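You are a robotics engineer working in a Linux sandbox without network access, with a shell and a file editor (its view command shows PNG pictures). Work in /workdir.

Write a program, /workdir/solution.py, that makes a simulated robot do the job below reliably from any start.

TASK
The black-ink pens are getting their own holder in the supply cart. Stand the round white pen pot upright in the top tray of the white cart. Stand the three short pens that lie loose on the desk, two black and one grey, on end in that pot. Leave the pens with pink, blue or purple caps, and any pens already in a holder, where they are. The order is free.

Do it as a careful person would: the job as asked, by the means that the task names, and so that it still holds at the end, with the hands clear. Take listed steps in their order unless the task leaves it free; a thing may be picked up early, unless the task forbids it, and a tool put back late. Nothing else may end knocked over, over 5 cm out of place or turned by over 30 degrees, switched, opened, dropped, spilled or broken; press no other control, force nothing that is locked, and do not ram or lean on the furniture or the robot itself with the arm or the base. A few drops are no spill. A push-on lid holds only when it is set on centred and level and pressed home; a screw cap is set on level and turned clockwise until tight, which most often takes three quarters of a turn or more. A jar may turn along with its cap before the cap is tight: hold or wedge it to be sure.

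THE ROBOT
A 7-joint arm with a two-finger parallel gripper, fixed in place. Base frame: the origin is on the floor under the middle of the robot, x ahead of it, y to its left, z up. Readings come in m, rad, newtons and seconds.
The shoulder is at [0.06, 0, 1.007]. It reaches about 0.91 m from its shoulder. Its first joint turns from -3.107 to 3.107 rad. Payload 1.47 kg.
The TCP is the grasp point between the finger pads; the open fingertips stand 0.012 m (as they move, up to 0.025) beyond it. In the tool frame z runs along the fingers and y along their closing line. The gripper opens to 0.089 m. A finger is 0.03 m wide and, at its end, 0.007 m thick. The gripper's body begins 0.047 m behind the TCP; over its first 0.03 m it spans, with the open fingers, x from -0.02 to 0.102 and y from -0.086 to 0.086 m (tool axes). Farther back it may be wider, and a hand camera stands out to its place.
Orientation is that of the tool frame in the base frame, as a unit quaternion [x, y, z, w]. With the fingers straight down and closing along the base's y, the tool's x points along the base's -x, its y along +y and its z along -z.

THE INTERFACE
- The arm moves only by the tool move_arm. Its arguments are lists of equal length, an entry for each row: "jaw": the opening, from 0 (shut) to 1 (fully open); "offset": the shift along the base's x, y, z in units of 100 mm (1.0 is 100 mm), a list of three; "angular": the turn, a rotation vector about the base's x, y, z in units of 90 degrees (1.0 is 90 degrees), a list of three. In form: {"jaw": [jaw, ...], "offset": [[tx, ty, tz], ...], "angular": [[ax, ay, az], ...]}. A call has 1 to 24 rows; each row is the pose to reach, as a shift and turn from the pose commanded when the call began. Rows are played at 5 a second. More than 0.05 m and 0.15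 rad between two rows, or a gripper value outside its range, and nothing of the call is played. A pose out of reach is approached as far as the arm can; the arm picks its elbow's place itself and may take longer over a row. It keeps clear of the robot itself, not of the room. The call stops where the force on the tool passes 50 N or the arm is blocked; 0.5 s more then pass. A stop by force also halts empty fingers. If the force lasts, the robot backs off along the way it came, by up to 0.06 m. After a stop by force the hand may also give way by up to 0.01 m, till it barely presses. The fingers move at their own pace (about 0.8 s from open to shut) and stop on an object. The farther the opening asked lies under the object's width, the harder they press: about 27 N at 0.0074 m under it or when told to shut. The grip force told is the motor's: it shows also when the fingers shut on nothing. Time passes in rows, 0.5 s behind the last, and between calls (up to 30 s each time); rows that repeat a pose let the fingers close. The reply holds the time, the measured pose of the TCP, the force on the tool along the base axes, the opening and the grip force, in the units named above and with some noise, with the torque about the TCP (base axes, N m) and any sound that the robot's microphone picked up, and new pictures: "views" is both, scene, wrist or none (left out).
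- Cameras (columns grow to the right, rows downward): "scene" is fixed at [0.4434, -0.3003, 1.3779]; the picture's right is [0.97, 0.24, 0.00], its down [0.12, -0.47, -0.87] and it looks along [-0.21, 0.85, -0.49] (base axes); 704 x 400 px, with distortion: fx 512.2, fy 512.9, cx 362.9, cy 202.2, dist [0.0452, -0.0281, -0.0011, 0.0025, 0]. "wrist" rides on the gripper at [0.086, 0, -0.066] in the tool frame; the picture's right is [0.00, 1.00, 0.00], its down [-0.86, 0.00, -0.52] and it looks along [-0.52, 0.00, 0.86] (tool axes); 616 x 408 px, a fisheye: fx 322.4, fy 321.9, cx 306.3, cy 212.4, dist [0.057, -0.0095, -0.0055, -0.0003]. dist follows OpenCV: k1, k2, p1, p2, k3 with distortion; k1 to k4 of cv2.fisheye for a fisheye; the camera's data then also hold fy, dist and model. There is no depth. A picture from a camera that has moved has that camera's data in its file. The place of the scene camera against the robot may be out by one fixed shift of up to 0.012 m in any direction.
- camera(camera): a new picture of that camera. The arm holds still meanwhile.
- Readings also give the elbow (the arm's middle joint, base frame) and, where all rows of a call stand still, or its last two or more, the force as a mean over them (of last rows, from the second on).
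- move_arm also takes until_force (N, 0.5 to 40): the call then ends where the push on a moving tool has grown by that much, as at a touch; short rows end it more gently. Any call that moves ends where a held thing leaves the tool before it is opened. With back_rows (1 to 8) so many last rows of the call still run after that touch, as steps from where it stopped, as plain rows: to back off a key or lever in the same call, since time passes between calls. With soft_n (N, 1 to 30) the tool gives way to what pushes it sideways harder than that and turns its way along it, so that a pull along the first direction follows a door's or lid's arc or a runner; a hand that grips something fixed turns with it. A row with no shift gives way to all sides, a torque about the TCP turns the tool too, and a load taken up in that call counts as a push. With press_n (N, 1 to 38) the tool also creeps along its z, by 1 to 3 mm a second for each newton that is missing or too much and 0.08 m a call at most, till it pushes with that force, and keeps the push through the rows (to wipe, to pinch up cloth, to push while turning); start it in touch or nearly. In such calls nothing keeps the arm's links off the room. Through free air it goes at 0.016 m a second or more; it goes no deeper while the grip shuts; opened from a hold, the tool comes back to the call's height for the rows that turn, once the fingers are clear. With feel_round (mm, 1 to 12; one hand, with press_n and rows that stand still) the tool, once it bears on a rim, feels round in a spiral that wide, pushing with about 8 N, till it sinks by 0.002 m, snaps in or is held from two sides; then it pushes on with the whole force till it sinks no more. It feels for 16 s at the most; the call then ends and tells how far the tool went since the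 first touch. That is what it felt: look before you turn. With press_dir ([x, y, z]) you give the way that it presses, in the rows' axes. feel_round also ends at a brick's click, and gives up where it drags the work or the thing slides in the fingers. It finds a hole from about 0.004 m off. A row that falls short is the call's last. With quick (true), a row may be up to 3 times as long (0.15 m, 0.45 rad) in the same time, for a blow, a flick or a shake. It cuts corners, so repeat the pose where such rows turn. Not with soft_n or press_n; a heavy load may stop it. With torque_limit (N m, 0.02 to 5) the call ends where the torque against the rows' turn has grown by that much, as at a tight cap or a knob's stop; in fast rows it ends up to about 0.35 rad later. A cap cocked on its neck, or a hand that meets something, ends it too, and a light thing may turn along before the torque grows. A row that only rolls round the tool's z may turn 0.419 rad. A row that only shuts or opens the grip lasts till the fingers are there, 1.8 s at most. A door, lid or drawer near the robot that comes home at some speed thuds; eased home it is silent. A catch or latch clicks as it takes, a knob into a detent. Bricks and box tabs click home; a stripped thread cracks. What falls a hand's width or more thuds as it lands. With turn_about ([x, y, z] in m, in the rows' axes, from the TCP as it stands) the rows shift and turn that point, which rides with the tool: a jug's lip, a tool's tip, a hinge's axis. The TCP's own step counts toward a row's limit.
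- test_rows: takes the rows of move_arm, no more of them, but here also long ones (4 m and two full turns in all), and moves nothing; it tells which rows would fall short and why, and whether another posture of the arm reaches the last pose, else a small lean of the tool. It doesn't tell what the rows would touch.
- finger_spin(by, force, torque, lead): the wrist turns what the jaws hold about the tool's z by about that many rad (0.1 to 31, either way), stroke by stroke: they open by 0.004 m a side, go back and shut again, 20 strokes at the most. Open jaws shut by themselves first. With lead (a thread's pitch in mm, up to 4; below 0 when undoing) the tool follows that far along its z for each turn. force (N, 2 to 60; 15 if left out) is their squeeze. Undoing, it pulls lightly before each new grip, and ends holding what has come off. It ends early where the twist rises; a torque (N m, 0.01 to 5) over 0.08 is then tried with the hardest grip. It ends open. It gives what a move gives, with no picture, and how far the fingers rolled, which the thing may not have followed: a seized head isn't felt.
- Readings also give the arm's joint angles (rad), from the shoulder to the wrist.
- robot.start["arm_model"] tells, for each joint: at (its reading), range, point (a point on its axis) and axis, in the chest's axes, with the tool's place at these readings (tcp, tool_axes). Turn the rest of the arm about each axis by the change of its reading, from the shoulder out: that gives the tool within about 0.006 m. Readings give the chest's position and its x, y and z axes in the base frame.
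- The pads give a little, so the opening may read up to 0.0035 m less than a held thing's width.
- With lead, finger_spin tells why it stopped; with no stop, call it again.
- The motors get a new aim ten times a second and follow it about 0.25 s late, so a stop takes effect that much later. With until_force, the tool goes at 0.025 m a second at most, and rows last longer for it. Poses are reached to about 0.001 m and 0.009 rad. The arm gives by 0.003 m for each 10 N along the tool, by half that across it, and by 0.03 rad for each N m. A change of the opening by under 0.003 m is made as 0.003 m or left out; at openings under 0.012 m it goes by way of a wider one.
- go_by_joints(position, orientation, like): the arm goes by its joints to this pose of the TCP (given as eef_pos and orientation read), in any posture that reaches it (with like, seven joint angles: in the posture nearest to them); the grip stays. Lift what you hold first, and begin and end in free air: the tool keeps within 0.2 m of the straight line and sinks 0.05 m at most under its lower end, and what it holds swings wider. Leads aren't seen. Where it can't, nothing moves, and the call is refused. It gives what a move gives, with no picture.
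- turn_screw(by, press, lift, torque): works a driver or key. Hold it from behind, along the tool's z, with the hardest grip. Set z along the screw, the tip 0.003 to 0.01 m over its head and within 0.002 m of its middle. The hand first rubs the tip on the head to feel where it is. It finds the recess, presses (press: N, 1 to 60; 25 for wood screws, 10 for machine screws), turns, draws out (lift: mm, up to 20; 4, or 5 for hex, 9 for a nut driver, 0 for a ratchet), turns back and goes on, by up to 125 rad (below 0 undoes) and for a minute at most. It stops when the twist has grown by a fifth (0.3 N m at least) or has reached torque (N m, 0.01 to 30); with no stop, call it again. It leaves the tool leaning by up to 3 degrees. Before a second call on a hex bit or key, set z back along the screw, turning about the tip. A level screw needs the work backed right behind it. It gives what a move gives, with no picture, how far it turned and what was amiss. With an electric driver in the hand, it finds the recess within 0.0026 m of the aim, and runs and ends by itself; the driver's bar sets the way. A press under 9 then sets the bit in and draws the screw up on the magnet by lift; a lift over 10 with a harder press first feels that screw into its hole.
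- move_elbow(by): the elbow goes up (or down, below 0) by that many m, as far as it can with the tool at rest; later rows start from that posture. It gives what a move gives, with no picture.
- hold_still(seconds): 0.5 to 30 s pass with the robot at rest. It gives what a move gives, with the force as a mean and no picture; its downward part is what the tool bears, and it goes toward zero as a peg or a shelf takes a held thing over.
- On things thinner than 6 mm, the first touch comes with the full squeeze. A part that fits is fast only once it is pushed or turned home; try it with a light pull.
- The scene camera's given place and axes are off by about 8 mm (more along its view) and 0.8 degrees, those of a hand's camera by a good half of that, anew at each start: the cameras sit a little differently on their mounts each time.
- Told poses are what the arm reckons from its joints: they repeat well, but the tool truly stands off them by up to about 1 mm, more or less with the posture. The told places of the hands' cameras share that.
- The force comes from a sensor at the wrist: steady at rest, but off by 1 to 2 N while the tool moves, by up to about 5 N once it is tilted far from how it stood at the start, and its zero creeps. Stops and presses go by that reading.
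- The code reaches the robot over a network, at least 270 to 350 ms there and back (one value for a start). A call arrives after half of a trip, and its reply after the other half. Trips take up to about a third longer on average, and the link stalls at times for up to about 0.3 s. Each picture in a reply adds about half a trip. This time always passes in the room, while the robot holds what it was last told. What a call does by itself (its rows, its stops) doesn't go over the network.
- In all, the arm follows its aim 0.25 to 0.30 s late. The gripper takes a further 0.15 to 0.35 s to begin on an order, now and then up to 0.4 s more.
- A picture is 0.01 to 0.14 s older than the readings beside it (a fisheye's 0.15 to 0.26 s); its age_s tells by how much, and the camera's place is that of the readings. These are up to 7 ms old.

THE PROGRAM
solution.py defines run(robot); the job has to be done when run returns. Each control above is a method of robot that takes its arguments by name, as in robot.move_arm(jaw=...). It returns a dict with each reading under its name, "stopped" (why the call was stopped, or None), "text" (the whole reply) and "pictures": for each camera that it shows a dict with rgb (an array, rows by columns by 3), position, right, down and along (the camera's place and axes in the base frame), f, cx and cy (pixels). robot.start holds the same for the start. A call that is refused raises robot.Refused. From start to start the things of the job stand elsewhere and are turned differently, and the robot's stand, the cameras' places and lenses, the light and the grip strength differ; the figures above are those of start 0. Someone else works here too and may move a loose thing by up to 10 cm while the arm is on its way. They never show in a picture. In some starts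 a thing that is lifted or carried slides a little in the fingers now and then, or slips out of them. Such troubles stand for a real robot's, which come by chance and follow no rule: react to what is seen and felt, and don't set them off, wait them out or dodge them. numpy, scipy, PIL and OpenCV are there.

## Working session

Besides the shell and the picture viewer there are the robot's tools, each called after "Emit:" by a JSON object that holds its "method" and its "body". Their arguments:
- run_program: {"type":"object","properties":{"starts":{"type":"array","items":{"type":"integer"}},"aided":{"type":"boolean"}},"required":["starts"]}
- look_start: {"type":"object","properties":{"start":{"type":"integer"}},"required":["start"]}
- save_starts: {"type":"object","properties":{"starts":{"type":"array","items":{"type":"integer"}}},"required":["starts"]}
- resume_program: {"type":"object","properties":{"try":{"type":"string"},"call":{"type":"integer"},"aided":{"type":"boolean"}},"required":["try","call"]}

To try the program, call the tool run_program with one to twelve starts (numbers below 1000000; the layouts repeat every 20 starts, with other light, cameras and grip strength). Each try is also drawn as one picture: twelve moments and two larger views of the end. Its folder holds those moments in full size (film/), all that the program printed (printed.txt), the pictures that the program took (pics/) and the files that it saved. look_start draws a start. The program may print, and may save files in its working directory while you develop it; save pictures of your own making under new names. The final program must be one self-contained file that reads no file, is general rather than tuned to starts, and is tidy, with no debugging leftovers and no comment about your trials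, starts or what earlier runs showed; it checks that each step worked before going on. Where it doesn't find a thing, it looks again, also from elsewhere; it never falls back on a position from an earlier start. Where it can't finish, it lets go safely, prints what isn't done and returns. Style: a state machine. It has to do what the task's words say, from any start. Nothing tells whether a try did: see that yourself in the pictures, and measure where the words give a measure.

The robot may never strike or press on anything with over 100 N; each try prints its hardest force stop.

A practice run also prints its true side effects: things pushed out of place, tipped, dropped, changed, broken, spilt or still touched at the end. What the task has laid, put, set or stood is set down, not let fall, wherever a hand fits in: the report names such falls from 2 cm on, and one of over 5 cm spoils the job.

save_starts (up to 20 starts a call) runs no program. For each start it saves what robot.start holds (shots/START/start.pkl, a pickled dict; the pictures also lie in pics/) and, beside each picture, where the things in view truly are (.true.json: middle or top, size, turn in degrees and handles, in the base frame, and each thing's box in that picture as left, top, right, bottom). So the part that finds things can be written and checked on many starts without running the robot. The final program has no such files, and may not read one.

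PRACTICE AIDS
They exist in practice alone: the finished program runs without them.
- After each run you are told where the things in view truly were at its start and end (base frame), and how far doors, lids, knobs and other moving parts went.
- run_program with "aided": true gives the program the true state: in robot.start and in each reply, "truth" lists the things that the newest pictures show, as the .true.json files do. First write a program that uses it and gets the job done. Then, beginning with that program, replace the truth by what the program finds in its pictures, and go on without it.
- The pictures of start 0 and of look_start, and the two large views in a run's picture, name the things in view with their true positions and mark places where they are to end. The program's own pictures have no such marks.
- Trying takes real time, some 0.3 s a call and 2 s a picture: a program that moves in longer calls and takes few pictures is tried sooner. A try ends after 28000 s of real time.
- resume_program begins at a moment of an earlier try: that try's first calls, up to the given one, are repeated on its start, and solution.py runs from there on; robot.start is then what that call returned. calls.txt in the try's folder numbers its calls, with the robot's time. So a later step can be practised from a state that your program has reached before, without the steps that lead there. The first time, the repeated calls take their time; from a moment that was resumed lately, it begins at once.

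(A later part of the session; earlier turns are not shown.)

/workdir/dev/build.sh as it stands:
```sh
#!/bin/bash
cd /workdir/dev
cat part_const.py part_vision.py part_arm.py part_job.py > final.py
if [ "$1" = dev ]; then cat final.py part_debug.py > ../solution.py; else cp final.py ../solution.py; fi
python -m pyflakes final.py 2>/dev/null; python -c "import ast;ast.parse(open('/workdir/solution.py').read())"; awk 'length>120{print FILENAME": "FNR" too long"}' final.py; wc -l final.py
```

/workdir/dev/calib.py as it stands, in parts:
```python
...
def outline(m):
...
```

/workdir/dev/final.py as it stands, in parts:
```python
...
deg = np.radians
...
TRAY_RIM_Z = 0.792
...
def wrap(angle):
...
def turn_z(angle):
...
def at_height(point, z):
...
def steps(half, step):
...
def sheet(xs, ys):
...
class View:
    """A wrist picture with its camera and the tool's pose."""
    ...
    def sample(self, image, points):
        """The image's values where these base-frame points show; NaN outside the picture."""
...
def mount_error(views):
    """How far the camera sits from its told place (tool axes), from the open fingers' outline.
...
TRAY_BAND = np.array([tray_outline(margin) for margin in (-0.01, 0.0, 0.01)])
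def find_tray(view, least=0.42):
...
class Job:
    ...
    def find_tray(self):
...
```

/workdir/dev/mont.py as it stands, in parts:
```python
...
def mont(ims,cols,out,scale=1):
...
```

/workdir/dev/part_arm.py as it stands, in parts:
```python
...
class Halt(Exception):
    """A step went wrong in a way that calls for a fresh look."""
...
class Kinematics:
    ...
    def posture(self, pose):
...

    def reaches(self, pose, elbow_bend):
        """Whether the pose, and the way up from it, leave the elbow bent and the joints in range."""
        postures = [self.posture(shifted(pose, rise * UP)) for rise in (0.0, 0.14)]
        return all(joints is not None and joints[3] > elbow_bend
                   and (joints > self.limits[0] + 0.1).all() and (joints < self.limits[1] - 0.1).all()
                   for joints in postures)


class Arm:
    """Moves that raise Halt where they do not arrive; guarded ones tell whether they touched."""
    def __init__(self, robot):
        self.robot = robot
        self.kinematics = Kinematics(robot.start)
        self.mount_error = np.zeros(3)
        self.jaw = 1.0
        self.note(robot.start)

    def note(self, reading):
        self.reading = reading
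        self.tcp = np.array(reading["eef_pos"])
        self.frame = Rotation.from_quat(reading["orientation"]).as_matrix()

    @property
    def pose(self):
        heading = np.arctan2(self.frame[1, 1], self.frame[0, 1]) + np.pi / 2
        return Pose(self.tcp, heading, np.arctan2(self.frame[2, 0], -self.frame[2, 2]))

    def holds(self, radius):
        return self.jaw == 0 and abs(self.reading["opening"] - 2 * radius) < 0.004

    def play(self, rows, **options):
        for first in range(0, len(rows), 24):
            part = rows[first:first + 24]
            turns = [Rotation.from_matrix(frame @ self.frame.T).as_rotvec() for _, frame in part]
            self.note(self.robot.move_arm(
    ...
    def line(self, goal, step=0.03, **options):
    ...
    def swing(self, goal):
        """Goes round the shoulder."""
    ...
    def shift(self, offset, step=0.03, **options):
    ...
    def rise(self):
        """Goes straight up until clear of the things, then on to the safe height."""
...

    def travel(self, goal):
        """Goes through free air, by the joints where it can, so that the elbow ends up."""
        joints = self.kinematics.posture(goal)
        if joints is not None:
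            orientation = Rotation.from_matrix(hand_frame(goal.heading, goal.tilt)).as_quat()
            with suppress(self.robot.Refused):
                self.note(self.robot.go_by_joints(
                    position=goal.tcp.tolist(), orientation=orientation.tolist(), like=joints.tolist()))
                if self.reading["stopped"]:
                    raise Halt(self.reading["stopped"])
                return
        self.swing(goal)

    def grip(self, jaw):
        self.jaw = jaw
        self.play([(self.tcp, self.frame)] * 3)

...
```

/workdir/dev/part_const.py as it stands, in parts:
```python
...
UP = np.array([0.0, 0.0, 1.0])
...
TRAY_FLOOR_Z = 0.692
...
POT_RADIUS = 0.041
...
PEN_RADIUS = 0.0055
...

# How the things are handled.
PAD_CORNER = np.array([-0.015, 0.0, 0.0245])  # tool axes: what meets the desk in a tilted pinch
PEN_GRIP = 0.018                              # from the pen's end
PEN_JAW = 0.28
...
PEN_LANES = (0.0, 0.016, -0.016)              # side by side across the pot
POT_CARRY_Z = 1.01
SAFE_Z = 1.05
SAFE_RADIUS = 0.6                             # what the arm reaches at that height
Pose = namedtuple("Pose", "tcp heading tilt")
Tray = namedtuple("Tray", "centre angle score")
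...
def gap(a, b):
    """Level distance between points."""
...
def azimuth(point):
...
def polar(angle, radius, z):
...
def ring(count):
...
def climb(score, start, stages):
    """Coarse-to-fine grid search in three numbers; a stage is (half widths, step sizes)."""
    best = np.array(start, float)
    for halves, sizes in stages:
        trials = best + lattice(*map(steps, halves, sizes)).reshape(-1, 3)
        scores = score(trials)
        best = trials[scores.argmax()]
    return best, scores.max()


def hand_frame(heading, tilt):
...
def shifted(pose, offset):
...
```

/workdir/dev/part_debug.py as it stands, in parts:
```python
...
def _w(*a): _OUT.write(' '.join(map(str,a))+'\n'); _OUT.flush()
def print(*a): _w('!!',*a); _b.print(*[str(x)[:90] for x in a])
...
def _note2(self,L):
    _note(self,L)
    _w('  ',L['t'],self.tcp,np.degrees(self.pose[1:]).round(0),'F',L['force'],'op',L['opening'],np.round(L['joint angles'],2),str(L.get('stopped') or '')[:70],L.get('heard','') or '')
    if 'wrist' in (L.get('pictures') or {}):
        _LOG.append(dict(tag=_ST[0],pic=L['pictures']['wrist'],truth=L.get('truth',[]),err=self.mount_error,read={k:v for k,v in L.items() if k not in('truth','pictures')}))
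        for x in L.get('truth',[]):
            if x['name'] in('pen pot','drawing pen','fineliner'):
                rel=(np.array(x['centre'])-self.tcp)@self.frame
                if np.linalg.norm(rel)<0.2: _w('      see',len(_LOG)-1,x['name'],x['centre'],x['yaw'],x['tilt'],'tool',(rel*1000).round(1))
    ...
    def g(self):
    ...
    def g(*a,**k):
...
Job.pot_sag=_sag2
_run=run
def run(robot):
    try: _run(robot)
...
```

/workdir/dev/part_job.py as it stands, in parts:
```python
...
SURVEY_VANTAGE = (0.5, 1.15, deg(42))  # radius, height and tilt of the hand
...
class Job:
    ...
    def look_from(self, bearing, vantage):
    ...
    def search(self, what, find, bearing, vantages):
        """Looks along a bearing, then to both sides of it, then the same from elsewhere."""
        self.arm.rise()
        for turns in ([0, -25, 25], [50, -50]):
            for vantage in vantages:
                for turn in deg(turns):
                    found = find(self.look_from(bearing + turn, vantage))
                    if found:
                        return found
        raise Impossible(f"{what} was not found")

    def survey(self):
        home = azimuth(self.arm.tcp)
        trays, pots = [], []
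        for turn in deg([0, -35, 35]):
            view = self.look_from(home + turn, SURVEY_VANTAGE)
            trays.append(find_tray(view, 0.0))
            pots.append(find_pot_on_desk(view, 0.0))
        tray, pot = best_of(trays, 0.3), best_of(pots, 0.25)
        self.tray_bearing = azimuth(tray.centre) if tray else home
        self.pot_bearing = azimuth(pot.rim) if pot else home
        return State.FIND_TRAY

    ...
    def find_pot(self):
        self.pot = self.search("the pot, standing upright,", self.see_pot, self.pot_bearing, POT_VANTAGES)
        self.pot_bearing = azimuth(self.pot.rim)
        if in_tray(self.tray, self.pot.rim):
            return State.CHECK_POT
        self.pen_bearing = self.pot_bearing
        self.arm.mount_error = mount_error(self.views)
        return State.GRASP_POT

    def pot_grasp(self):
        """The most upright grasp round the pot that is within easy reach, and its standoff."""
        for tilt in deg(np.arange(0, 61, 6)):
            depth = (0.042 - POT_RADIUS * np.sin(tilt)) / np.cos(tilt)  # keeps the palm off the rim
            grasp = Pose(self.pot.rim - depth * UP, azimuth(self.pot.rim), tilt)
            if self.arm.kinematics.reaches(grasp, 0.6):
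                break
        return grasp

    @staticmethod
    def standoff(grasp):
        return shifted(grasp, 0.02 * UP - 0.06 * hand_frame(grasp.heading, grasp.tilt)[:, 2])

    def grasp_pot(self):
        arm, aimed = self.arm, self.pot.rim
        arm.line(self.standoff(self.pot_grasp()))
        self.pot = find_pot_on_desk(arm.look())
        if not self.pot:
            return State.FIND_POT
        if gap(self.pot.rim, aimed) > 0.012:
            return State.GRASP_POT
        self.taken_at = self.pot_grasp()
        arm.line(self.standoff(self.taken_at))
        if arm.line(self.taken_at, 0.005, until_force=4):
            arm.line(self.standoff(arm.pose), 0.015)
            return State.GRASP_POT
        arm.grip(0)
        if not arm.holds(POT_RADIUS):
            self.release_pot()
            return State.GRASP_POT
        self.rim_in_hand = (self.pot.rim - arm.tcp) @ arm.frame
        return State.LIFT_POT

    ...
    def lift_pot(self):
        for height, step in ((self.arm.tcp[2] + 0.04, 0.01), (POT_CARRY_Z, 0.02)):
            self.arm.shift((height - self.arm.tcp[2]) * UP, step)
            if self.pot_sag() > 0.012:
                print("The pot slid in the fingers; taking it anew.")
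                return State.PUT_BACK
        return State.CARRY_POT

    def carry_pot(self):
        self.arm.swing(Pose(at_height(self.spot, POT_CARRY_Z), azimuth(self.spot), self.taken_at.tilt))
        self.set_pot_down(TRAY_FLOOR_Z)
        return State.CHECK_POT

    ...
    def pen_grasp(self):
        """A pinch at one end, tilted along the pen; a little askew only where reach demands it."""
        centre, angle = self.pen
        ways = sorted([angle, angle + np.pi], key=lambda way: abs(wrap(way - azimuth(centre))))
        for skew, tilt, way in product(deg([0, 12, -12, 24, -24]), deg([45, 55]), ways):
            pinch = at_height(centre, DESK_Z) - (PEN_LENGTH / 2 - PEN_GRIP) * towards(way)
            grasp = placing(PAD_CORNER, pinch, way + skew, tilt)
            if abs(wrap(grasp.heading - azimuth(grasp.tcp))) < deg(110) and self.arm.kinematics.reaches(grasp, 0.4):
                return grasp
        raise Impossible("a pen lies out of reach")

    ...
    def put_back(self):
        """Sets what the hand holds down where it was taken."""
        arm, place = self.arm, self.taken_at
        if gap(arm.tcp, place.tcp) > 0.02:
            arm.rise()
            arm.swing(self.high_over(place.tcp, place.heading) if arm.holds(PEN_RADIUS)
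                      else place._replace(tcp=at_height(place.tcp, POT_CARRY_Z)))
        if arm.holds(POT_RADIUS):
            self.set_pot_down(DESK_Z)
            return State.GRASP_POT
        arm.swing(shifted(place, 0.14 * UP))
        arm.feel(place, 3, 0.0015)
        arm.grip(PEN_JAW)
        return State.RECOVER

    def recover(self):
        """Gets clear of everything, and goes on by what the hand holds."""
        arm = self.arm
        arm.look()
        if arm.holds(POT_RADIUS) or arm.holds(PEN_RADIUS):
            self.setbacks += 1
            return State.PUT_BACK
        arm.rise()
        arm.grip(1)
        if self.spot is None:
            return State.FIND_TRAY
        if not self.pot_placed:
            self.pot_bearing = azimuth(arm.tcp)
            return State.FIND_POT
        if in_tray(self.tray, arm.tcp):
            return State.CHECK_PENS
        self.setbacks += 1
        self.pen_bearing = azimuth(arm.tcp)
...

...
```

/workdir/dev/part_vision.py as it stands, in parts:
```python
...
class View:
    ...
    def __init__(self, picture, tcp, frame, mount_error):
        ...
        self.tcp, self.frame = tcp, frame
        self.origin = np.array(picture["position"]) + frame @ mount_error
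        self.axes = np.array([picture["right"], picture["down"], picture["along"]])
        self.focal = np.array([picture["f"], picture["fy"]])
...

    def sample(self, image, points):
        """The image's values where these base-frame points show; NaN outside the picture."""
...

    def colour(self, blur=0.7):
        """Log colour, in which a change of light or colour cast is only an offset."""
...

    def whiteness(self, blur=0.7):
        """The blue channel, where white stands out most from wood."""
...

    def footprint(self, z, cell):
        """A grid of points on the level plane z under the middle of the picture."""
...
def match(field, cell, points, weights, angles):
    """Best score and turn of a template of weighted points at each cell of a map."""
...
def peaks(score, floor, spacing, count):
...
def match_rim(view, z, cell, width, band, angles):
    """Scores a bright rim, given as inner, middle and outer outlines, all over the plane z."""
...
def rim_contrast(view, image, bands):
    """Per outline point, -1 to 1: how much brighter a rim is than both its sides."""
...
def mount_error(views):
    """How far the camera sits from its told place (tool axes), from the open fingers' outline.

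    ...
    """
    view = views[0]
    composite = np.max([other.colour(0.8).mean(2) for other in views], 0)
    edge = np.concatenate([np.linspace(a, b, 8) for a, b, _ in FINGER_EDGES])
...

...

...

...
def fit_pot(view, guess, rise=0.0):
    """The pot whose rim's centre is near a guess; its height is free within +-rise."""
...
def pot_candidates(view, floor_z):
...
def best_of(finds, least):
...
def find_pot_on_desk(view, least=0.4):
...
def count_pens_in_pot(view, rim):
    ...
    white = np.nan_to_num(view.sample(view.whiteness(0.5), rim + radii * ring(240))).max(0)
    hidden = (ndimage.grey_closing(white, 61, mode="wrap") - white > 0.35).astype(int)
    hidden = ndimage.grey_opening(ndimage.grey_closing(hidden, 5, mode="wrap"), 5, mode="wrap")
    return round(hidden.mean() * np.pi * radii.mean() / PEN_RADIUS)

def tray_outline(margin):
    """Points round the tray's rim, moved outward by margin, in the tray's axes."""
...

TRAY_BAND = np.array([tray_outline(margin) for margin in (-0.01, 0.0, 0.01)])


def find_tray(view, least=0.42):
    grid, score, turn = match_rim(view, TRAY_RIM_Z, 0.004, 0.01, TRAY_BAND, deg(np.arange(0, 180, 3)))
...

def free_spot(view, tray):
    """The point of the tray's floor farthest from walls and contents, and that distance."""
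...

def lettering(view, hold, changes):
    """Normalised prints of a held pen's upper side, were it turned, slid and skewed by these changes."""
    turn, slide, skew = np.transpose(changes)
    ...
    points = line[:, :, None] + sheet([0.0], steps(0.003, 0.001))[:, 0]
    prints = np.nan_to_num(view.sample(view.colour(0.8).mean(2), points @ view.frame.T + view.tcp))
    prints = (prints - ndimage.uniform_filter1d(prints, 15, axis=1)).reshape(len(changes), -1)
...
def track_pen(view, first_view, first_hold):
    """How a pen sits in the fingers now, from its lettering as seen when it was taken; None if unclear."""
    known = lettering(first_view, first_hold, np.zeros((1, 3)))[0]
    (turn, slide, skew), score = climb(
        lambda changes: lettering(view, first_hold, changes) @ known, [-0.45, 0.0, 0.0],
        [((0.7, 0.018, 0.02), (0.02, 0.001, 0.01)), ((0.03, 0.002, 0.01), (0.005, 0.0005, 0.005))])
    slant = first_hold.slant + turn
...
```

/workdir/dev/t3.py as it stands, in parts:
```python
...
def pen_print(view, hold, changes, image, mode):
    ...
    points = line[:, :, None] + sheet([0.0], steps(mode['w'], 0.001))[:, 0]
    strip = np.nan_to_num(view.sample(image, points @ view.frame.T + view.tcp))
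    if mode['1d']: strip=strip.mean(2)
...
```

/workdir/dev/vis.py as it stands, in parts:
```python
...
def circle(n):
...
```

View /tmp/m.png

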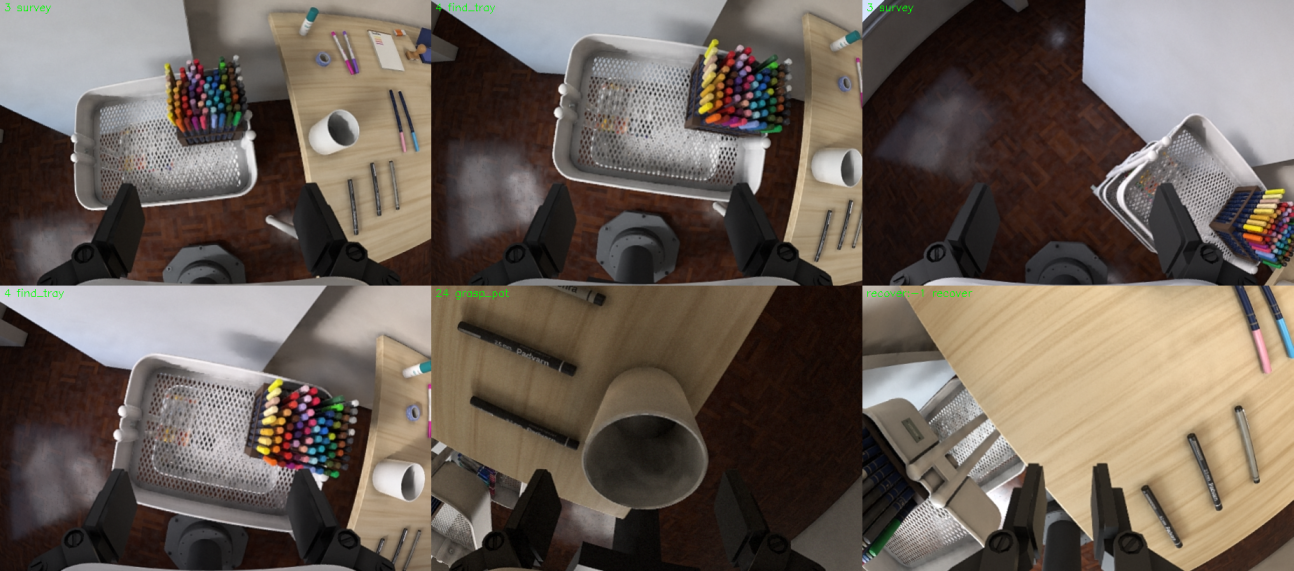

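```bash
cd /workdir/dev; head -8 ../runs/007_start15/calls.txt; free -g | head -2; cat > h.py <<'EOF'
import pickle,glob,time,sys
exec(open('/workdir/dev/final.py').read())
from mont import mont
np.set_printoptions(precision=3,suppress=True,linewidth=170)
def toolpose(e): return np.array(e['read']['eef_pos']),Rotation.from_quat(e['read']['orientation']).as_matrix()
def runs(*pats):
    for d in sorted(sum([glob.glob(f'/workdir/runs/{p}') for p in pats],[])):
        try: L=pickle.load(open(d+'/log.pkl','rb'))
        except FileNotFoundError: continue
        E=[e for e in L if e['tag'] in('survey','desk','tray','prepot','find_tray','find_pot') and e['read']['opening']>0.085][:6]
        err=mount_error([View(e['pic'],*toolpose(e),np.zeros(3)) for e in E])
        for e in L: e['view']=View(e['pic'],*toolpose(e),err); e['raw']=View(e['pic'],*toolpose(e),np.zeros(3)); e['cal']=err
        yield d.split('/')[-1],L
def things(e,*names): return [x for x in e['truth'] if x['name'] in names]
EOF
cat > t8.py <<'EOF'
from h import *
ims=[]
for n,L in runs('007_start1[6789]','007_start10','007_start13'):
    tr=[x for e in L for x in things(e,'cart top tray')][0]
    e=[e for e in L if e['tag']=='find_tray'][0]
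    print(n,e['cal']*1000,end=' ')
    for k in('raw','view'):
        t=find_tray(e[k],0); print(k,(t.centre-tr['top'])[:2],round(np.degrees(wrap(2*(t.angle-deg(tr['yaw'])))/2)),round(t.score,2),end=' ')
    print()
    v=e['view']; g=sheet(steps(0.26,0.0012),steps(0.2,0.0012))
    s=np.nan_to_num(v.sample(v.rgb,g@turn_z(deg(tr['yaw'])).T+at_height(tr['top'],TRAY_RIM_Z))).astype(np.uint8)[...,::-1].copy()
    for p in TRAY_BAND[1]: cv2.circle(s,(int((p[0]+0.26)/0.0012),int((p[1]+0.2)/0.0012)),1,(0,0,255))
    ims.append(s[::-1])
mont(ims,3,'/tmp/m.png',1)
EOF
python t8.py
```

```text
1 2.6 s go_by_joints
2 3.7 s move_arm
3 8.7 s go_by_joints
4 9.8 s move_arm
5 18.4 s move_arm
6 19.5 s move_arm
7 21.1 s move_arm
8 23.9 s go_by_joints
               total        used        free      shared  buff/cache   available
Mem:               3           0           3           0           0           3
007_start10 [ 2.5 -1.   1.2] raw [ 0.002 -0.002] 0 0.55 view [0.001 0.   ] 0 0.55 
007_start13 [ 6.8 -5.2 -7. ] raw [-0.079 -0.008] -90 0.33 view [0.002 0.001] 0 0.63 
007_start16 [  4.5  -1.8 -10.7] raw [-0.056  0.064] -89 0.41 view [-0.004  0.   ] 1 0.6 
007_start17 [ 1.3  4.8 -6.2] raw [-0.065  0.065] -90 0.36 view [-0.004  0.001] 1 0.54 
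007_start18 [  2.5   2.3 -10. ] raw [0.008 0.089] 89 0.32 view [ 0.034 -0.031] 1 0.51 
007_start19 [3.5 5.2 2.5] raw [-0.006 -0.003] 0 0.54 view [-0.     0.001] 0 0.55 
```

View /tmp/m.png

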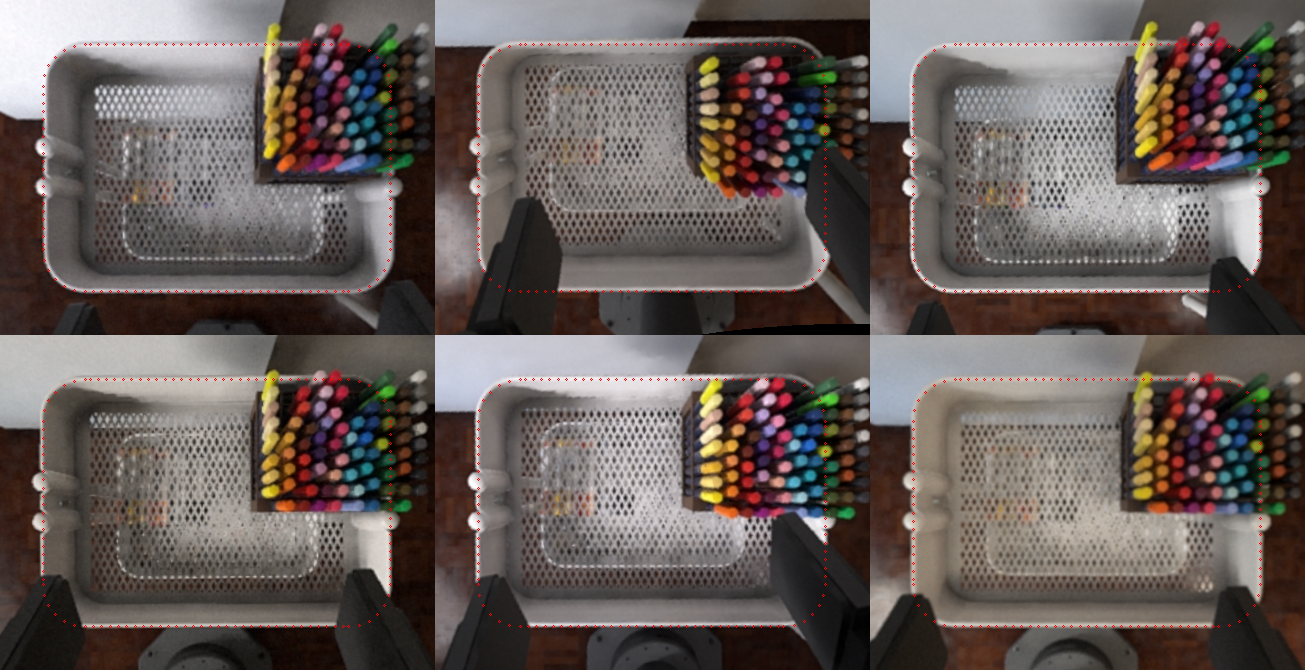

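```bash
cd /workdir/dev; python - <<'EOF'
c=open('part_const.py').read()
c=c.replace("        scores = score(trials)\n","        scores = np.concatenate([score(batch) for batch in np.array_split(trials, len(trials) // 400 + 1)])\n")
open('part_const.py','w').write(c)
v=open('part_vision.py').read()
a=v.index("def find_tray("); b=v.index("def free_spot")
v=v[:a]+'''def find_tray(view, least=0.6):
    """The tray shows as a bright rim with white just inside it and mostly no white outside."""
    cell, image = 0.004, view.whiteness(1.0)
    grid = view.footprint(TRAY_RIM_Z, cell)
    white = np.clip((image - np.percentile(image, 85) + 1.1) / 0.4, 0, 1)
    weights = np.repeat([1.0, -1.0], TRAY_EDGE.shape[1]) / TRAY_EDGE.shape[1]
    score, turn = match(np.nan_to_num(view.sample(white, grid), nan=0.5), cell, TRAY_EDGE.reshape(-1, 3),
                        weights, deg(np.arange(0, 180, 3)))

    def fit(poses):
        outlines = np.array([np.vstack([TRAY_BAND, TRAY_EDGE]) @ turn_z(a).T + [x, y, TRAY_RIM_Z] for x, y, a in poses])
        inside, outside = np.moveaxis(view.sample(white, outlines[:, 3:]), 1, 0)
        return (rim_contrast(view, image, outlines[:, :3]) + np.nan_to_num(inside - outside)).mean(1)

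    fits = [climb(fit, [*grid[cell][:2], turn[cell]], [((0.012, 0.012, 0.045), (0.003, 0.003, 0.015))])
            for cell in peaks(score, 0.0, 5, 4)]
    return best_of([Tray(at_height(pose, TRAY_RIM_Z), pose[2], fitness) for pose, fitness in fits], least)


'''+v[b:]
v=v.replace("TRAY_BAND = np.array([tray_outline(margin) for margin in (-0.01, 0.0, 0.01)])","TRAY_BAND = np.array([tray_outline(margin) for margin in (-0.01, 0.0, 0.01)])\nTRAY_EDGE = np.array([tray_outline(margin) for margin in (-0.004, 0.011)])")
open('part_vision.py','w').write(v)
EOF
./build.sh dev; cat > t9.py <<'EOF'
from h import *
import collections
A=collections.defaultdict(list); F=collections.defaultdict(list); C=[]
for n,L in runs('005_start[3-9]','007_start*','006_start11'):
    tray=[x for e in L for x in things(e,'cart top tray')][0]
    E=[e for e in L if e['tag'] in('survey','tray','find_tray')][:6]
    C.append([*(mount_error([e['raw'] for e in E[:3]])-E[0]['cal'])*1000,*(mount_error([e['raw'] for e in E[:4]])-E[0]['cal'])*1000])
    for e in E:
        off=abs(np.degrees(wrap(azimuth(e['view'].tcp)-azimuth(tray['top'])))); k='near' if off<15 else 'mid' if off<40 else 'far'
        for kk in('view',):
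            t0=time.time(); t=find_tray(e[kk],-1); A['t'].append([time.time()-t0])
            if gap(t.centre,tray['top'])<0.02: A[k+kk].append([*(t.centre-tray['top'])[:2]*1000,np.degrees(wrap(2*(t.angle-deg(tray['yaw'])))/2),t.score])
            else: F[k+kk].append((round(float(t.score),2),round(float(gap(t.centre,tray['top'])),2)))
for k,v in A.items(): print(k,len(v),'mean',np.mean(v,0),'min',np.min(v,0),'max',np.max(v,0))
for k,v in F.items(): print('FALSE',k,len(v),sorted(v)[::-1][:8])
print(np.sort(np.abs(C),0)[[-3,-2,-1]])
EOF
python t9.py
```

```text
961 final.py
t 77 mean [1.411] min [1.179] max [1.836]
nearview 25 mean [-2.139 -0.104  0.241  0.969] min [-10.689  -4.629  -0.859   0.802] max [3.927 5.594 0.859 1.098]
midview 9 mean [-6.718 -0.566 -0.191  0.891] min [-17.41   -4.271  -0.859   0.679] max [10.61   4.849  0.859  1.006]
FALSE farview 26 [(0.78, 0.61), (0.75, 0.61), (0.73, 0.61), (0.72, 0.53), (0.67, 0.6), (0.62, 0.61), (0.61, 0.61), (0.57, 0.62)]
FALSE midview 16 [(0.63, 0.49), (0.5, 0.07), (0.42, 0.7), (0.41, 0.69), (0.39, 0.62), (0.38, 0.55), (0.37, 0.63), (0.32, 0.58)]
FALSE nearview 1 [(0.22, 0.55)]
[[0.2 0.2 0.2 0.2 0.2 0.2]
 [0.2 0.2 0.3 0.2 0.2 0.2]
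 [0.4 0.2 0.7 0.4 0.2 0.7]]
```

```bash
cd /workdir/dev; python - <<'EOF'
v=open('part_vision.py').read()
a=v.index("def find_tray("); b=v.index("def free_spot")
v=v[:a]+'''def find_tray(view, least=0.33):
    """The tray shows as a bright rim with white just inside it and mostly no white outside."""
    grid, score, turn = match_rim(view, TRAY_RIM_Z, 0.004, 0.01, TRAY_BAND, deg(np.arange(0, 180, 3)))
    image = view.whiteness(1.0)
    white = np.clip((image - np.percentile(image, 85) + 1.1) / 0.4, 0, 1)

    def fit(poses):
        lines = np.array([np.vstack([TRAY_BAND, TRAY_EDGE]) @ turn_z(a).T + [x, y, TRAY_RIM_Z] for x, y, a in poses])
        inside, outside = np.moveaxis(view.sample(white, lines[:, 3:]), 1, 0)
        ridge, edge = rim_contrast(view, image, lines[:, :3]).mean(1), np.nan_to_num(inside - outside).mean(1)
        return np.minimum(ridge, (ridge + edge) / 2)

    fits = [climb(fit, [*grid[cell][:2], turn[cell]], [((0.009, 0.009, 0.03), (0.003, 0.003, 0.015))])
            for cell in peaks(score, 0.0, 5, 10)]
    return best_of([Tray(at_height(pose, TRAY_RIM_Z), pose[2], fitness) for pose, fitness in fits], least)


'''+v[b:]
open('part_vision.py','w').write(v)
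EOF
./build.sh dev; sed -i "s/F\[k+kk\].append((/F[k+kk].append((n[4:],/; s/sorted(v)\[::-1\]\[:8\]/sorted(v,key=lambda x:-x[1])[:5]/; /C.append/d; /np.abs(C)/d" t9.py; python t9.py
```

```text
959 final.py
t 77 mean [1.486] min [1.23] max [2.25]
nearview 26 mean [-1.926 -0.012  0.364  0.485] min [-8.689 -4.377 -0.859  0.401] max [2.927 5.111 0.859 0.552]
midview 24 mean [-0.807 -0.368 -0.053  0.397] min [-19.41   -6.963  -1.719   0.243] max [13.433  9.142  1.719  0.503]
farview 1 mean [11.708 -7.216 -0.859  0.246] min [11.708 -7.216 -0.859  0.246] max [11.708 -7.216 -0.859  0.246]
FALSE farview 25 [('start11', 0.32, 0.61), ('start16', 0.31, 0.53), ('start12', 0.29, 0.6), ('start17', 0.29, 0.61), ('start3', 0.28, 0.51)]
FALSE midview 1 [('start13', 0.35, 0.02)]
```

```bash
cd /workdir/dev; python - <<'EOF'
def sub(f,*pairs):
    s=open(f).read()
    for a,b in pairs:
        assert a in s,(f,a)
        s=s.replace(a,b)
    open(f,'w').write(s)
sub('part_vision.py',("least=0.33","least=0.36"),("[((0.7, 0.018, 0.02), (0.02, 0.001, 0.01)), ((0.03, 0.002, 0.01), (0.005, 0.0005, 0.005))])","[((0.7, 0.018, 0.03), (0.02, 0.001, 0.015)), ((0.03, 0.002, 0.015), (0.005, 0.0005, 0.005))])"),
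 ('''def lettering(view, hold, changes):
    """Normalised prints of a held pen's upper side, were it turned, slid and skewed by these changes."""''','''def lettering(view, image, hold, changes):
    """Normalised prints of a held pen's upper side, were it turned, slid and skewed by these changes."""'''),
 ("view.sample(view.colour(0.8).mean(2), points @","view.sample(image, points @"),
 ("    known = lettering(first_view, first_hold, np.zeros((1, 3)))[0]\n","    known = lettering(first_view, first_view.grey(), first_hold, np.zeros((1, 3)))[0]\n    image = view.grey()\n"),
 ("lettering(view, first_hold, changes)","lettering(view, image, first_hold, changes)"),
 ("other.colour(0.8).mean(2)","other.grey()"),
 ("    def whiteness(self","    def grey(self):\n        return self.colour(0.8).mean(2)\n\n    def whiteness(self"))
sub('part_const.py',("POT_CARRY_Z = 1.01\n","POT_CARRY_RIM_Z = 1.025                       # its base then clears what stands in the cart\n"))
sub('part_arm.py',
('''    def reaches(self, pose, elbow_bend):
        """Whether the pose, and the way up from it, leave the elbow bent and the joints in range."""
        postures = [self.posture(shifted(pose, rise * UP)) for rise in (0.0, 0.14)]
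        return all(joints is not None and joints[3] > elbow_bend
                   and (joints > self.limits[0] + 0.1).all() and (joints < self.limits[1] - 0.1).all()
                   for joints in postures)
''','''    def reaches(self, *poses, elbow_bend=0.4):
        """Whether all these poses leave the elbow bent and the joints in range."""
        return all(joints is not None and joints[3] > elbow_bend
                   and (joints > self.limits[0] + 0.1).all() and (joints < self.limits[1] - 0.1).all()
                   for joints in map(self.posture, poses))
'''),
('''        self.jaw = 1.0
''','''        self.jaw = 1.0
        self.held = None  # the radius of the thing that the fingers were shut on
'''),
('''        return self.jaw == 0 and abs(self.reading["opening"] - 2 * radius) < 0.004
''','''        return self.held == radius and abs(self.reading["opening"] - 2 * radius) < 0.0035
'''),
('''    def grip(self, jaw):
        self.jaw = jaw
''','''    def take(self, radius):
        self.grip(0, radius)
        return self.holds(radius)

    def grip(self, jaw, held=None):
        self.jaw, self.held = jaw, held
'''))
s=open('part_arm.py').read(); a=s.index("    def travel("); b=s.index("    def take(")
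s=s[:a]+'''    def by_joints(self, goal):
        joints = self.kinematics.posture(goal)
        if joints is None:
            return False
        orientation = Rotation.from_matrix(hand_frame(goal.heading, goal.tilt)).as_quat()
        try:
            self.note(self.robot.go_by_joints(
                position=goal.tcp.tolist(), orientation=orientation.tolist(), like=joints.tolist()))
        except self.robot.Refused:
            return False
        if self.reading["stopped"]:
            raise Halt(self.reading["stopped"])
        return True

    def travel(self, goal):
        """Goes through free air, by the joints where it can, so that the elbow ends up."""
        between = (azimuth(self.tcp) + azimuth(goal.tcp)) / 2
        halfway = Pose(polar(between, SAFE_RADIUS, SAFE_Z), between, deg(30))
        if not (self.by_joints(goal) or self.by_joints(halfway) and self.by_joints(goal)):
            self.swing(goal)

'''+s[b:]
open('part_arm.py','w').write(s)
sub('part_job.py',
('''        trays, pots = [], []
        for turn in deg([0, -35, 35]):
            view = self.look_from(home + turn, SURVEY_VANTAGE)
            trays.append(find_tray(view, 0.0))
            pots.append(find_pot_on_desk(view, 0.0))
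        tray, pot = best_of(trays, 0.3), best_of(pots, 0.25)
''','''        for turn in deg([-30, 0, 30]):
            self.look_from(home + turn, SURVEY_VANTAGE)
        self.calibrate()
        tray = best_of([find_tray(view, 0.0) for view in self.views], 0.25)
        pot = best_of([find_pot_on_desk(view, 0.0) for view in self.views], 0.25)
'''),
('''    def survey(self):''','''    def calibrate(self):
        self.arm.mount_error += mount_error(self.views)

    def survey(self):'''),
("        self.arm.mount_error = mount_error(self.views)\n","        self.calibrate()\n"),
('''        if not self.pot_placed:
            self.pot_bearing''','''        if not self.pot_placed:
            self.pot_bearing'''),
('''    def pot_grasp(self):
        """The most upright grasp round the pot that is within easy reach, and its standoff."""
        for tilt in deg(np.arange(0, 61, 6)):
            depth = (0.042 - POT_RADIUS * np.sin(tilt)) / np.cos(tilt)  # keeps the palm off the rim
            grasp = Pose(self.pot.rim - depth * UP, azimuth(self.pot.rim), tilt)
            if self.arm.kinematics.reaches(grasp, 0.6):
                break
        return grasp
''','''    @staticmethod
    def round_pot(rim, tilt):
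        """The pose with the fingers round the pot, as deep as the palm allows."""
        return Pose(rim - (0.042 - POT_RADIUS * np.sin(tilt)) / np.cos(tilt) * UP, azimuth(rim), tilt)

    def pot_tilt(self):
        """The most upright tilt of the hand at which the arm can take, lift and carry the pot."""
        rims = [self.pot.rim, at_height(self.pot.rim, POT_CARRY_RIM_Z), at_height(self.spot, POT_CARRY_RIM_Z)]
        for tilt in deg(np.arange(0, 61, 4)):
            if self.arm.kinematics.reaches(*(self.round_pot(rim, tilt) for rim in rims), elbow_bend=0.55):
                break
        return tilt
'''),
("        arm.line(self.standoff(self.pot_grasp()))\n","        arm.line(self.standoff(self.round_pot(aimed, max(self.pot_tilt(), deg(24)))))\n"),
("        self.taken_at = self.pot_grasp()\n","        self.taken_at = self.round_pot(self.pot.rim, self.pot_tilt())\n"),
("        arm.grip(0)\n        if not arm.holds(POT_RADIUS):","        if not arm.take(POT_RADIUS):"),
("        arm.grip(0)\n        if not arm.holds(PEN_RADIUS):\n            arm.grip(PEN_JAW)\n","        if not arm.take(PEN_RADIUS):\n"),
('''        for height, step in ((self.arm.tcp[2] + 0.04, 0.01), (POT_CARRY_Z, 0.02)):
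            self.arm.shift((height - self.arm.tcp[2]) * UP, step)
''','''        for rise, step in ((0.04, 0.01), (POT_CARRY_RIM_Z - self.pot.rim[2], 0.02)):
            self.arm.line(shifted(self.taken_at, rise * UP), step)
'''),
("Pose(at_height(self.spot, POT_CARRY_Z), azimuth(self.spot), self.taken_at.tilt)","self.round_pot(at_height(self.spot, POT_CARRY_RIM_Z), self.taken_at.tilt)"),
('''            if abs(wrap(grasp.heading - azimuth(grasp.tcp))) < deg(110) and self.arm.kinematics.reaches(grasp, 0.4):
''','''            if (abs(wrap(grasp.heading - azimuth(grasp.tcp))) < deg(110)
                    and self.arm.kinematics.reaches(grasp, shifted(grasp, 0.14 * UP))):
'''),
("else place._replace(tcp=at_height(place.tcp, POT_CARRY_Z)))","else shifted(place, (POT_CARRY_RIM_Z - self.pot.rim[2]) * UP))"),
("        arm.rise()\n        arm.grip(1)\n","        arm.grip(min((arm.reading[\"opening\"] + 0.01) / FULL_OPENING, 1))  # frees whatever is pinched\n        arm.rise()\n        arm.grip(1)\n"))
sub('part_const.py',("# How the things are handled.\n","# How the things are handled.\nFULL_OPENING = 0.089\n"))
sub('part_vision.py',('''        self.origin = np.array(picture["position"]) + frame @ mount_error
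''','''        self.told_origin, self.mount_error = np.array(picture["position"]), mount_error
'''),('''    def sample(self, image''','''    @property
    def origin(self):
        return self.told_origin + self.frame @ self.mount_error

    def sample(self, image'''),
('"""How far the camera sits from its told place (tool axes), from the open fingers\' outline.','"""How far the camera sits from where it is taken to be (tool axes), from the open fingers\' outline.'))
sub('part_arm.py',("self.mount_error = np.zeros(3)\n","self.mount_error = np.zeros(3)  # shared with every View\n"))
sub('part_debug.py',("err=self.mount_error,","err=self.mount_error.copy(),"),("_run=run\n","""_bj=Arm.by_joints
def _bj2(self,g):
    r=_bj(self,g)
    if not r: _w('!! by_joints refused',g,self.kinematics.posture(g))
    return r
Arm.by_joints=_bj2
_run=run
"""))
EOF
./build.sh dev; cat > t10.py <<'EOF'
from h import *
def cover(view,rim):
    radii = np.array([0.0388, 0.0395, 0.0402])[:, None, None]
    white = np.nan_to_num(view.sample(view.whiteness(0.5), rim + radii * ring(240))).max(0)
    out=[]
    for thr in (0.35,0.45):
        hidden = (ndimage.grey_closing(white, 61, mode="wrap") - white > thr).astype(int)
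        hidden = ndimage.grey_opening(ndimage.grey_closing(hidden, 5, mode="wrap"), 5, mode="wrap")
        out.append(round(hidden.mean() * np.pi * radii.mean() / PEN_RADIUS,1))
    return out, white
ims=[]
for n,L in runs('006_start0','007_start1[034]'):
    print(n,end=' ')
    for e in L:
        if e['tag']=='check_pens':
            v=e['view']; p=best_of(pot_candidates(v,TRAY_FLOOR_Z),0); c,w=cover(v,p.rim); print(*c,f's{p.score:.2f}',end=' | ')
            ims.append(np.nan_to_num(v.sample(v.rgb,p.rim+sheet(steps(0.065,0.0006),steps(0.065,0.0006)))).astype(np.uint8)[::-1,:,::-1])
    print()
mont(ims,6,'/tmp/m.png',1)
for n,L in runs('007_start1[0124]'):
    print(n,end=' ')
    for e in L:
        if e['tag'] in('lift_pot','carry_pot','put_back') and things(e,'pen pot') and e['read']['opening']>0.07:
            v=e['view']; t=np.array(things(e,'pen pot')[0]['centre'])+[0,0,0.049]; p=fit_pot(v,t-0.02*UP,0.026)
            print(f"{np.degrees(np.arctan2(v.frame[2,0],-v.frame[2,2])):.0f}:{(p.rim-t)[2]*1000:.0f}/{p.score:.2f}",end=' ')
    print()
EOF
python t10.py
```

```text
985 final.py
006_start0 1.4 1.4 s0.71 | 2.5 2.4 s0.69 | 2.6 2.4 s0.69 | 
007_start10 1.0 0.0 s0.65 | 1.1 0.5 s0.67 | 1.4 0.6 s0.66 | 2.4 2.0 s0.67 | 3.0 1.3 s0.65 | 
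007_start13 1.0 0.9 s0.63 | 2.1 1.3 s0.66 | 3.1 3.1 s0.61 | 
007_start14 1.1 1.1 s0.70 | 2.2 2.2 s0.67 | 3.2 2.4 s0.66 | 
007_start10 6:-2/0.27 6:-2/0.24 6:-2/0.27 6:-2/0.25 6:-2/0.28 6:-4/0.26 6:-2/0.27 6:-2/0.25 6:-2/0.27 6:-2/0.25 6:-2/0.27 6:-2/0.25 6:-2/0.28 6:-3/0.25 6:-2/0.28 6:-3/0.25 6:-2/0.27 6:-2/0.25 6:-2/0.27 6:-3/0.25 6:-2/0.28 6:-4/0.24 6:-3/0.28 6:-4/0.24 6:0/0.26 
007_start12 12:-4/0.34 12:-3/0.31 12:-3/0.33 12:-2/0.31 12:-4/0.32 12:-0/0.55 12:0/0.32 12:-1/0.30 12:0/0.28 
007_start14 12:2/0.37 12:2/0.36 
```

View /tmp/m.png

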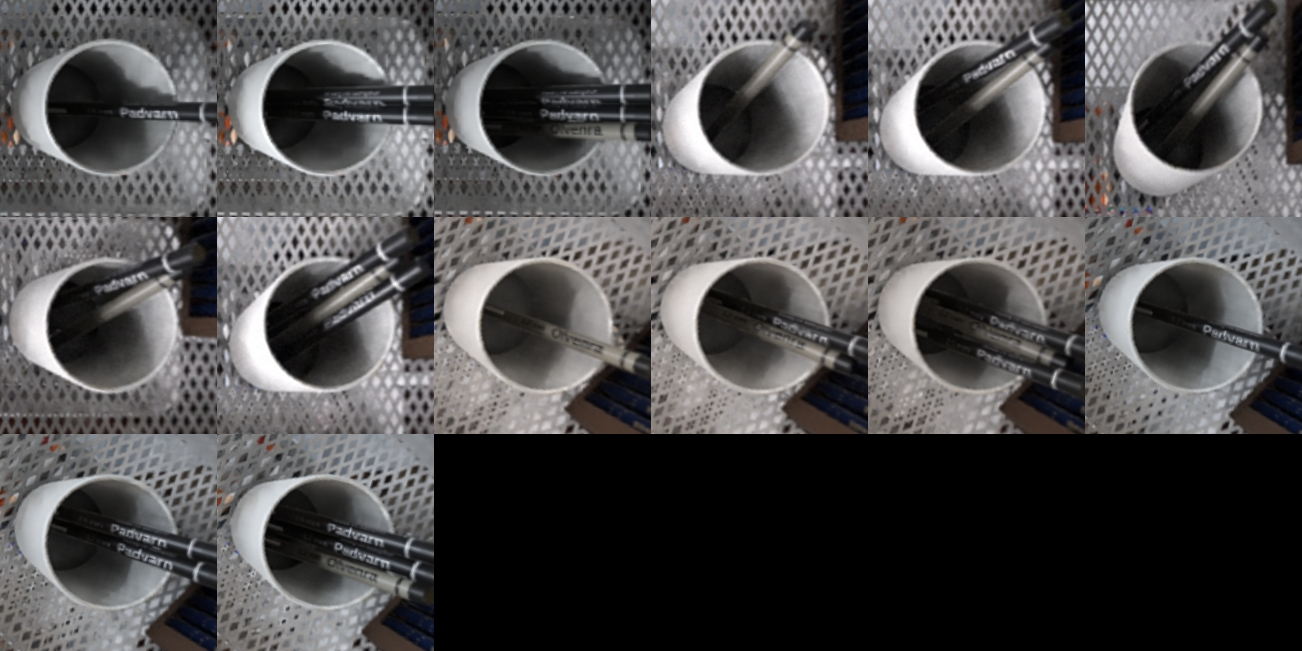

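```bash
cd /workdir/dev; cat > t10.py <<'EOF'
from h import *
D=[]
for n,L in runs('006_start0','007_start1[034]','005_start[3-9]',*sys.argv[1:]):
    for e in L:
        if e['tag'] in('check_pens','penafter','check_pot','potback'):
            v=e['view']; p=best_of(pot_candidates(v,TRAY_FLOOR_Z),0.35)
            if p: D.append((v,p.rim,sum(gap(x['centre'],p.rim)<0.04 and x['centre'][2]<0.79 for x in things(e,'drawing pen','fineliner'))))
def cover(view,rim,thr,close,red,win=61):
    radii = np.array([0.0388, 0.0395, 0.0402])[:, None, None]
    white = red(np.nan_to_num(view.sample(view.whiteness(0.5), rim + radii * ring(240))),0)
    hidden = (ndimage.grey_closing(white, win, mode="wrap") - white > thr).astype(int)
    hidden = ndimage.grey_opening(ndimage.grey_closing(hidden, close, mode="wrap"), 7, mode="wrap")
    return hidden.mean() * np.pi * radii.mean() / PEN_RADIUS
for thr in(0.2,0.25,0.3,0.35):
    for close in(7,11):
        for red in(np.max,np.mean):
            R=np.array([(cover(v,r,thr,close,red),k) for v,r,k in D])
            print(thr,close,red.__name__,*[f"{k}:{R[R[:,1]==k,0].min():.1f}-{R[R[:,1]==k,0].max():.1f}" for k in range(4)])
EOF
python t10.py
```

```text
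0.2 7 max 0:0.0-4.5 1:1.1-3.5 2:2.2-5.1 3:3.1-4.1
0.2 7 mean 0:0.0-5.7 1:1.1-4.2 2:2.2-5.2 3:3.2-4.1
0.2 11 max 0:0.0-4.7 1:1.1-4.1 2:2.2-5.5 3:3.1-4.1
0.2 11 mean 0:0.0-5.7 1:1.1-4.2 2:2.2-5.3 3:3.2-4.3
0.25 7 max 0:0.0-2.6 1:1.1-2.2 2:2.1-4.2 3:3.0-3.9
0.25 7 mean 0:0.0-3.5 1:1.1-1.5 2:2.2-4.8 3:3.1-3.9
0.25 11 max 0:0.0-3.8 1:1.1-2.2 2:2.1-4.2 3:3.0-4.1
0.25 11 mean 0:0.0-3.5 1:1.1-1.5 2:2.2-4.8 3:3.1-3.9
0.3 7 max 0:0.0-2.4 1:1.0-1.4 2:2.1-2.6 3:3.0-3.4
0.3 7 mean 0:0.0-2.0 1:0.9-1.4 2:2.1-2.6 3:3.1-3.8
0.3 11 max 0:0.0-2.4 1:1.0-1.4 2:2.1-2.6 3:3.0-3.4
0.3 11 mean 0:0.0-2.0 1:0.9-1.4 2:2.1-2.6 3:3.1-3.8
0.35 7 max 0:0.0-2.0 1:1.0-1.4 2:2.0-2.5 3:3.0-3.4
0.35 7 mean 0:0.0-1.6 1:0.9-1.4 2:2.0-2.5 3:3.0-3.7
0.35 11 max 0:0.0-2.0 1:1.0-1.4 2:2.0-2.5 3:3.0-3.4
0.35 11 mean 0:0.0-1.6 1:0.9-1.4 2:2.0-2.5 3:3.0-3.7
```

```bash
cd /workdir/dev; cat > ed.py <<'EOF'
def sub(f,*pairs):
    s=open(f).read()
    for a,b in pairs:
        assert s.count(a)>=1,(f,a)
        s=s.replace(a,b)
    open(f,'w').write(s)
def cut(f,a,b,new):
    s=open(f).read(); i=s.index(a); j=s.index(b,i) if b else len(s)
    open(f,'w').write(s[:i]+new+s[j:])
EOF
python - <<'EOF'
from ed import *
sub('part_vision.py',("- white > 0.35)","- white > 0.33)"),('hidden, 5, mode="wrap"), 5, mode','hidden, 9, mode="wrap"), 7, mode'),("return round(hidden.mean() * np.pi * radii.mean() / PEN_RADIUS)","return int(hidden.mean() * np.pi * radii.mean() / PEN_RADIUS + 0.3)"))
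EOF
./build.sh dev
```

```text
985 final.py
```

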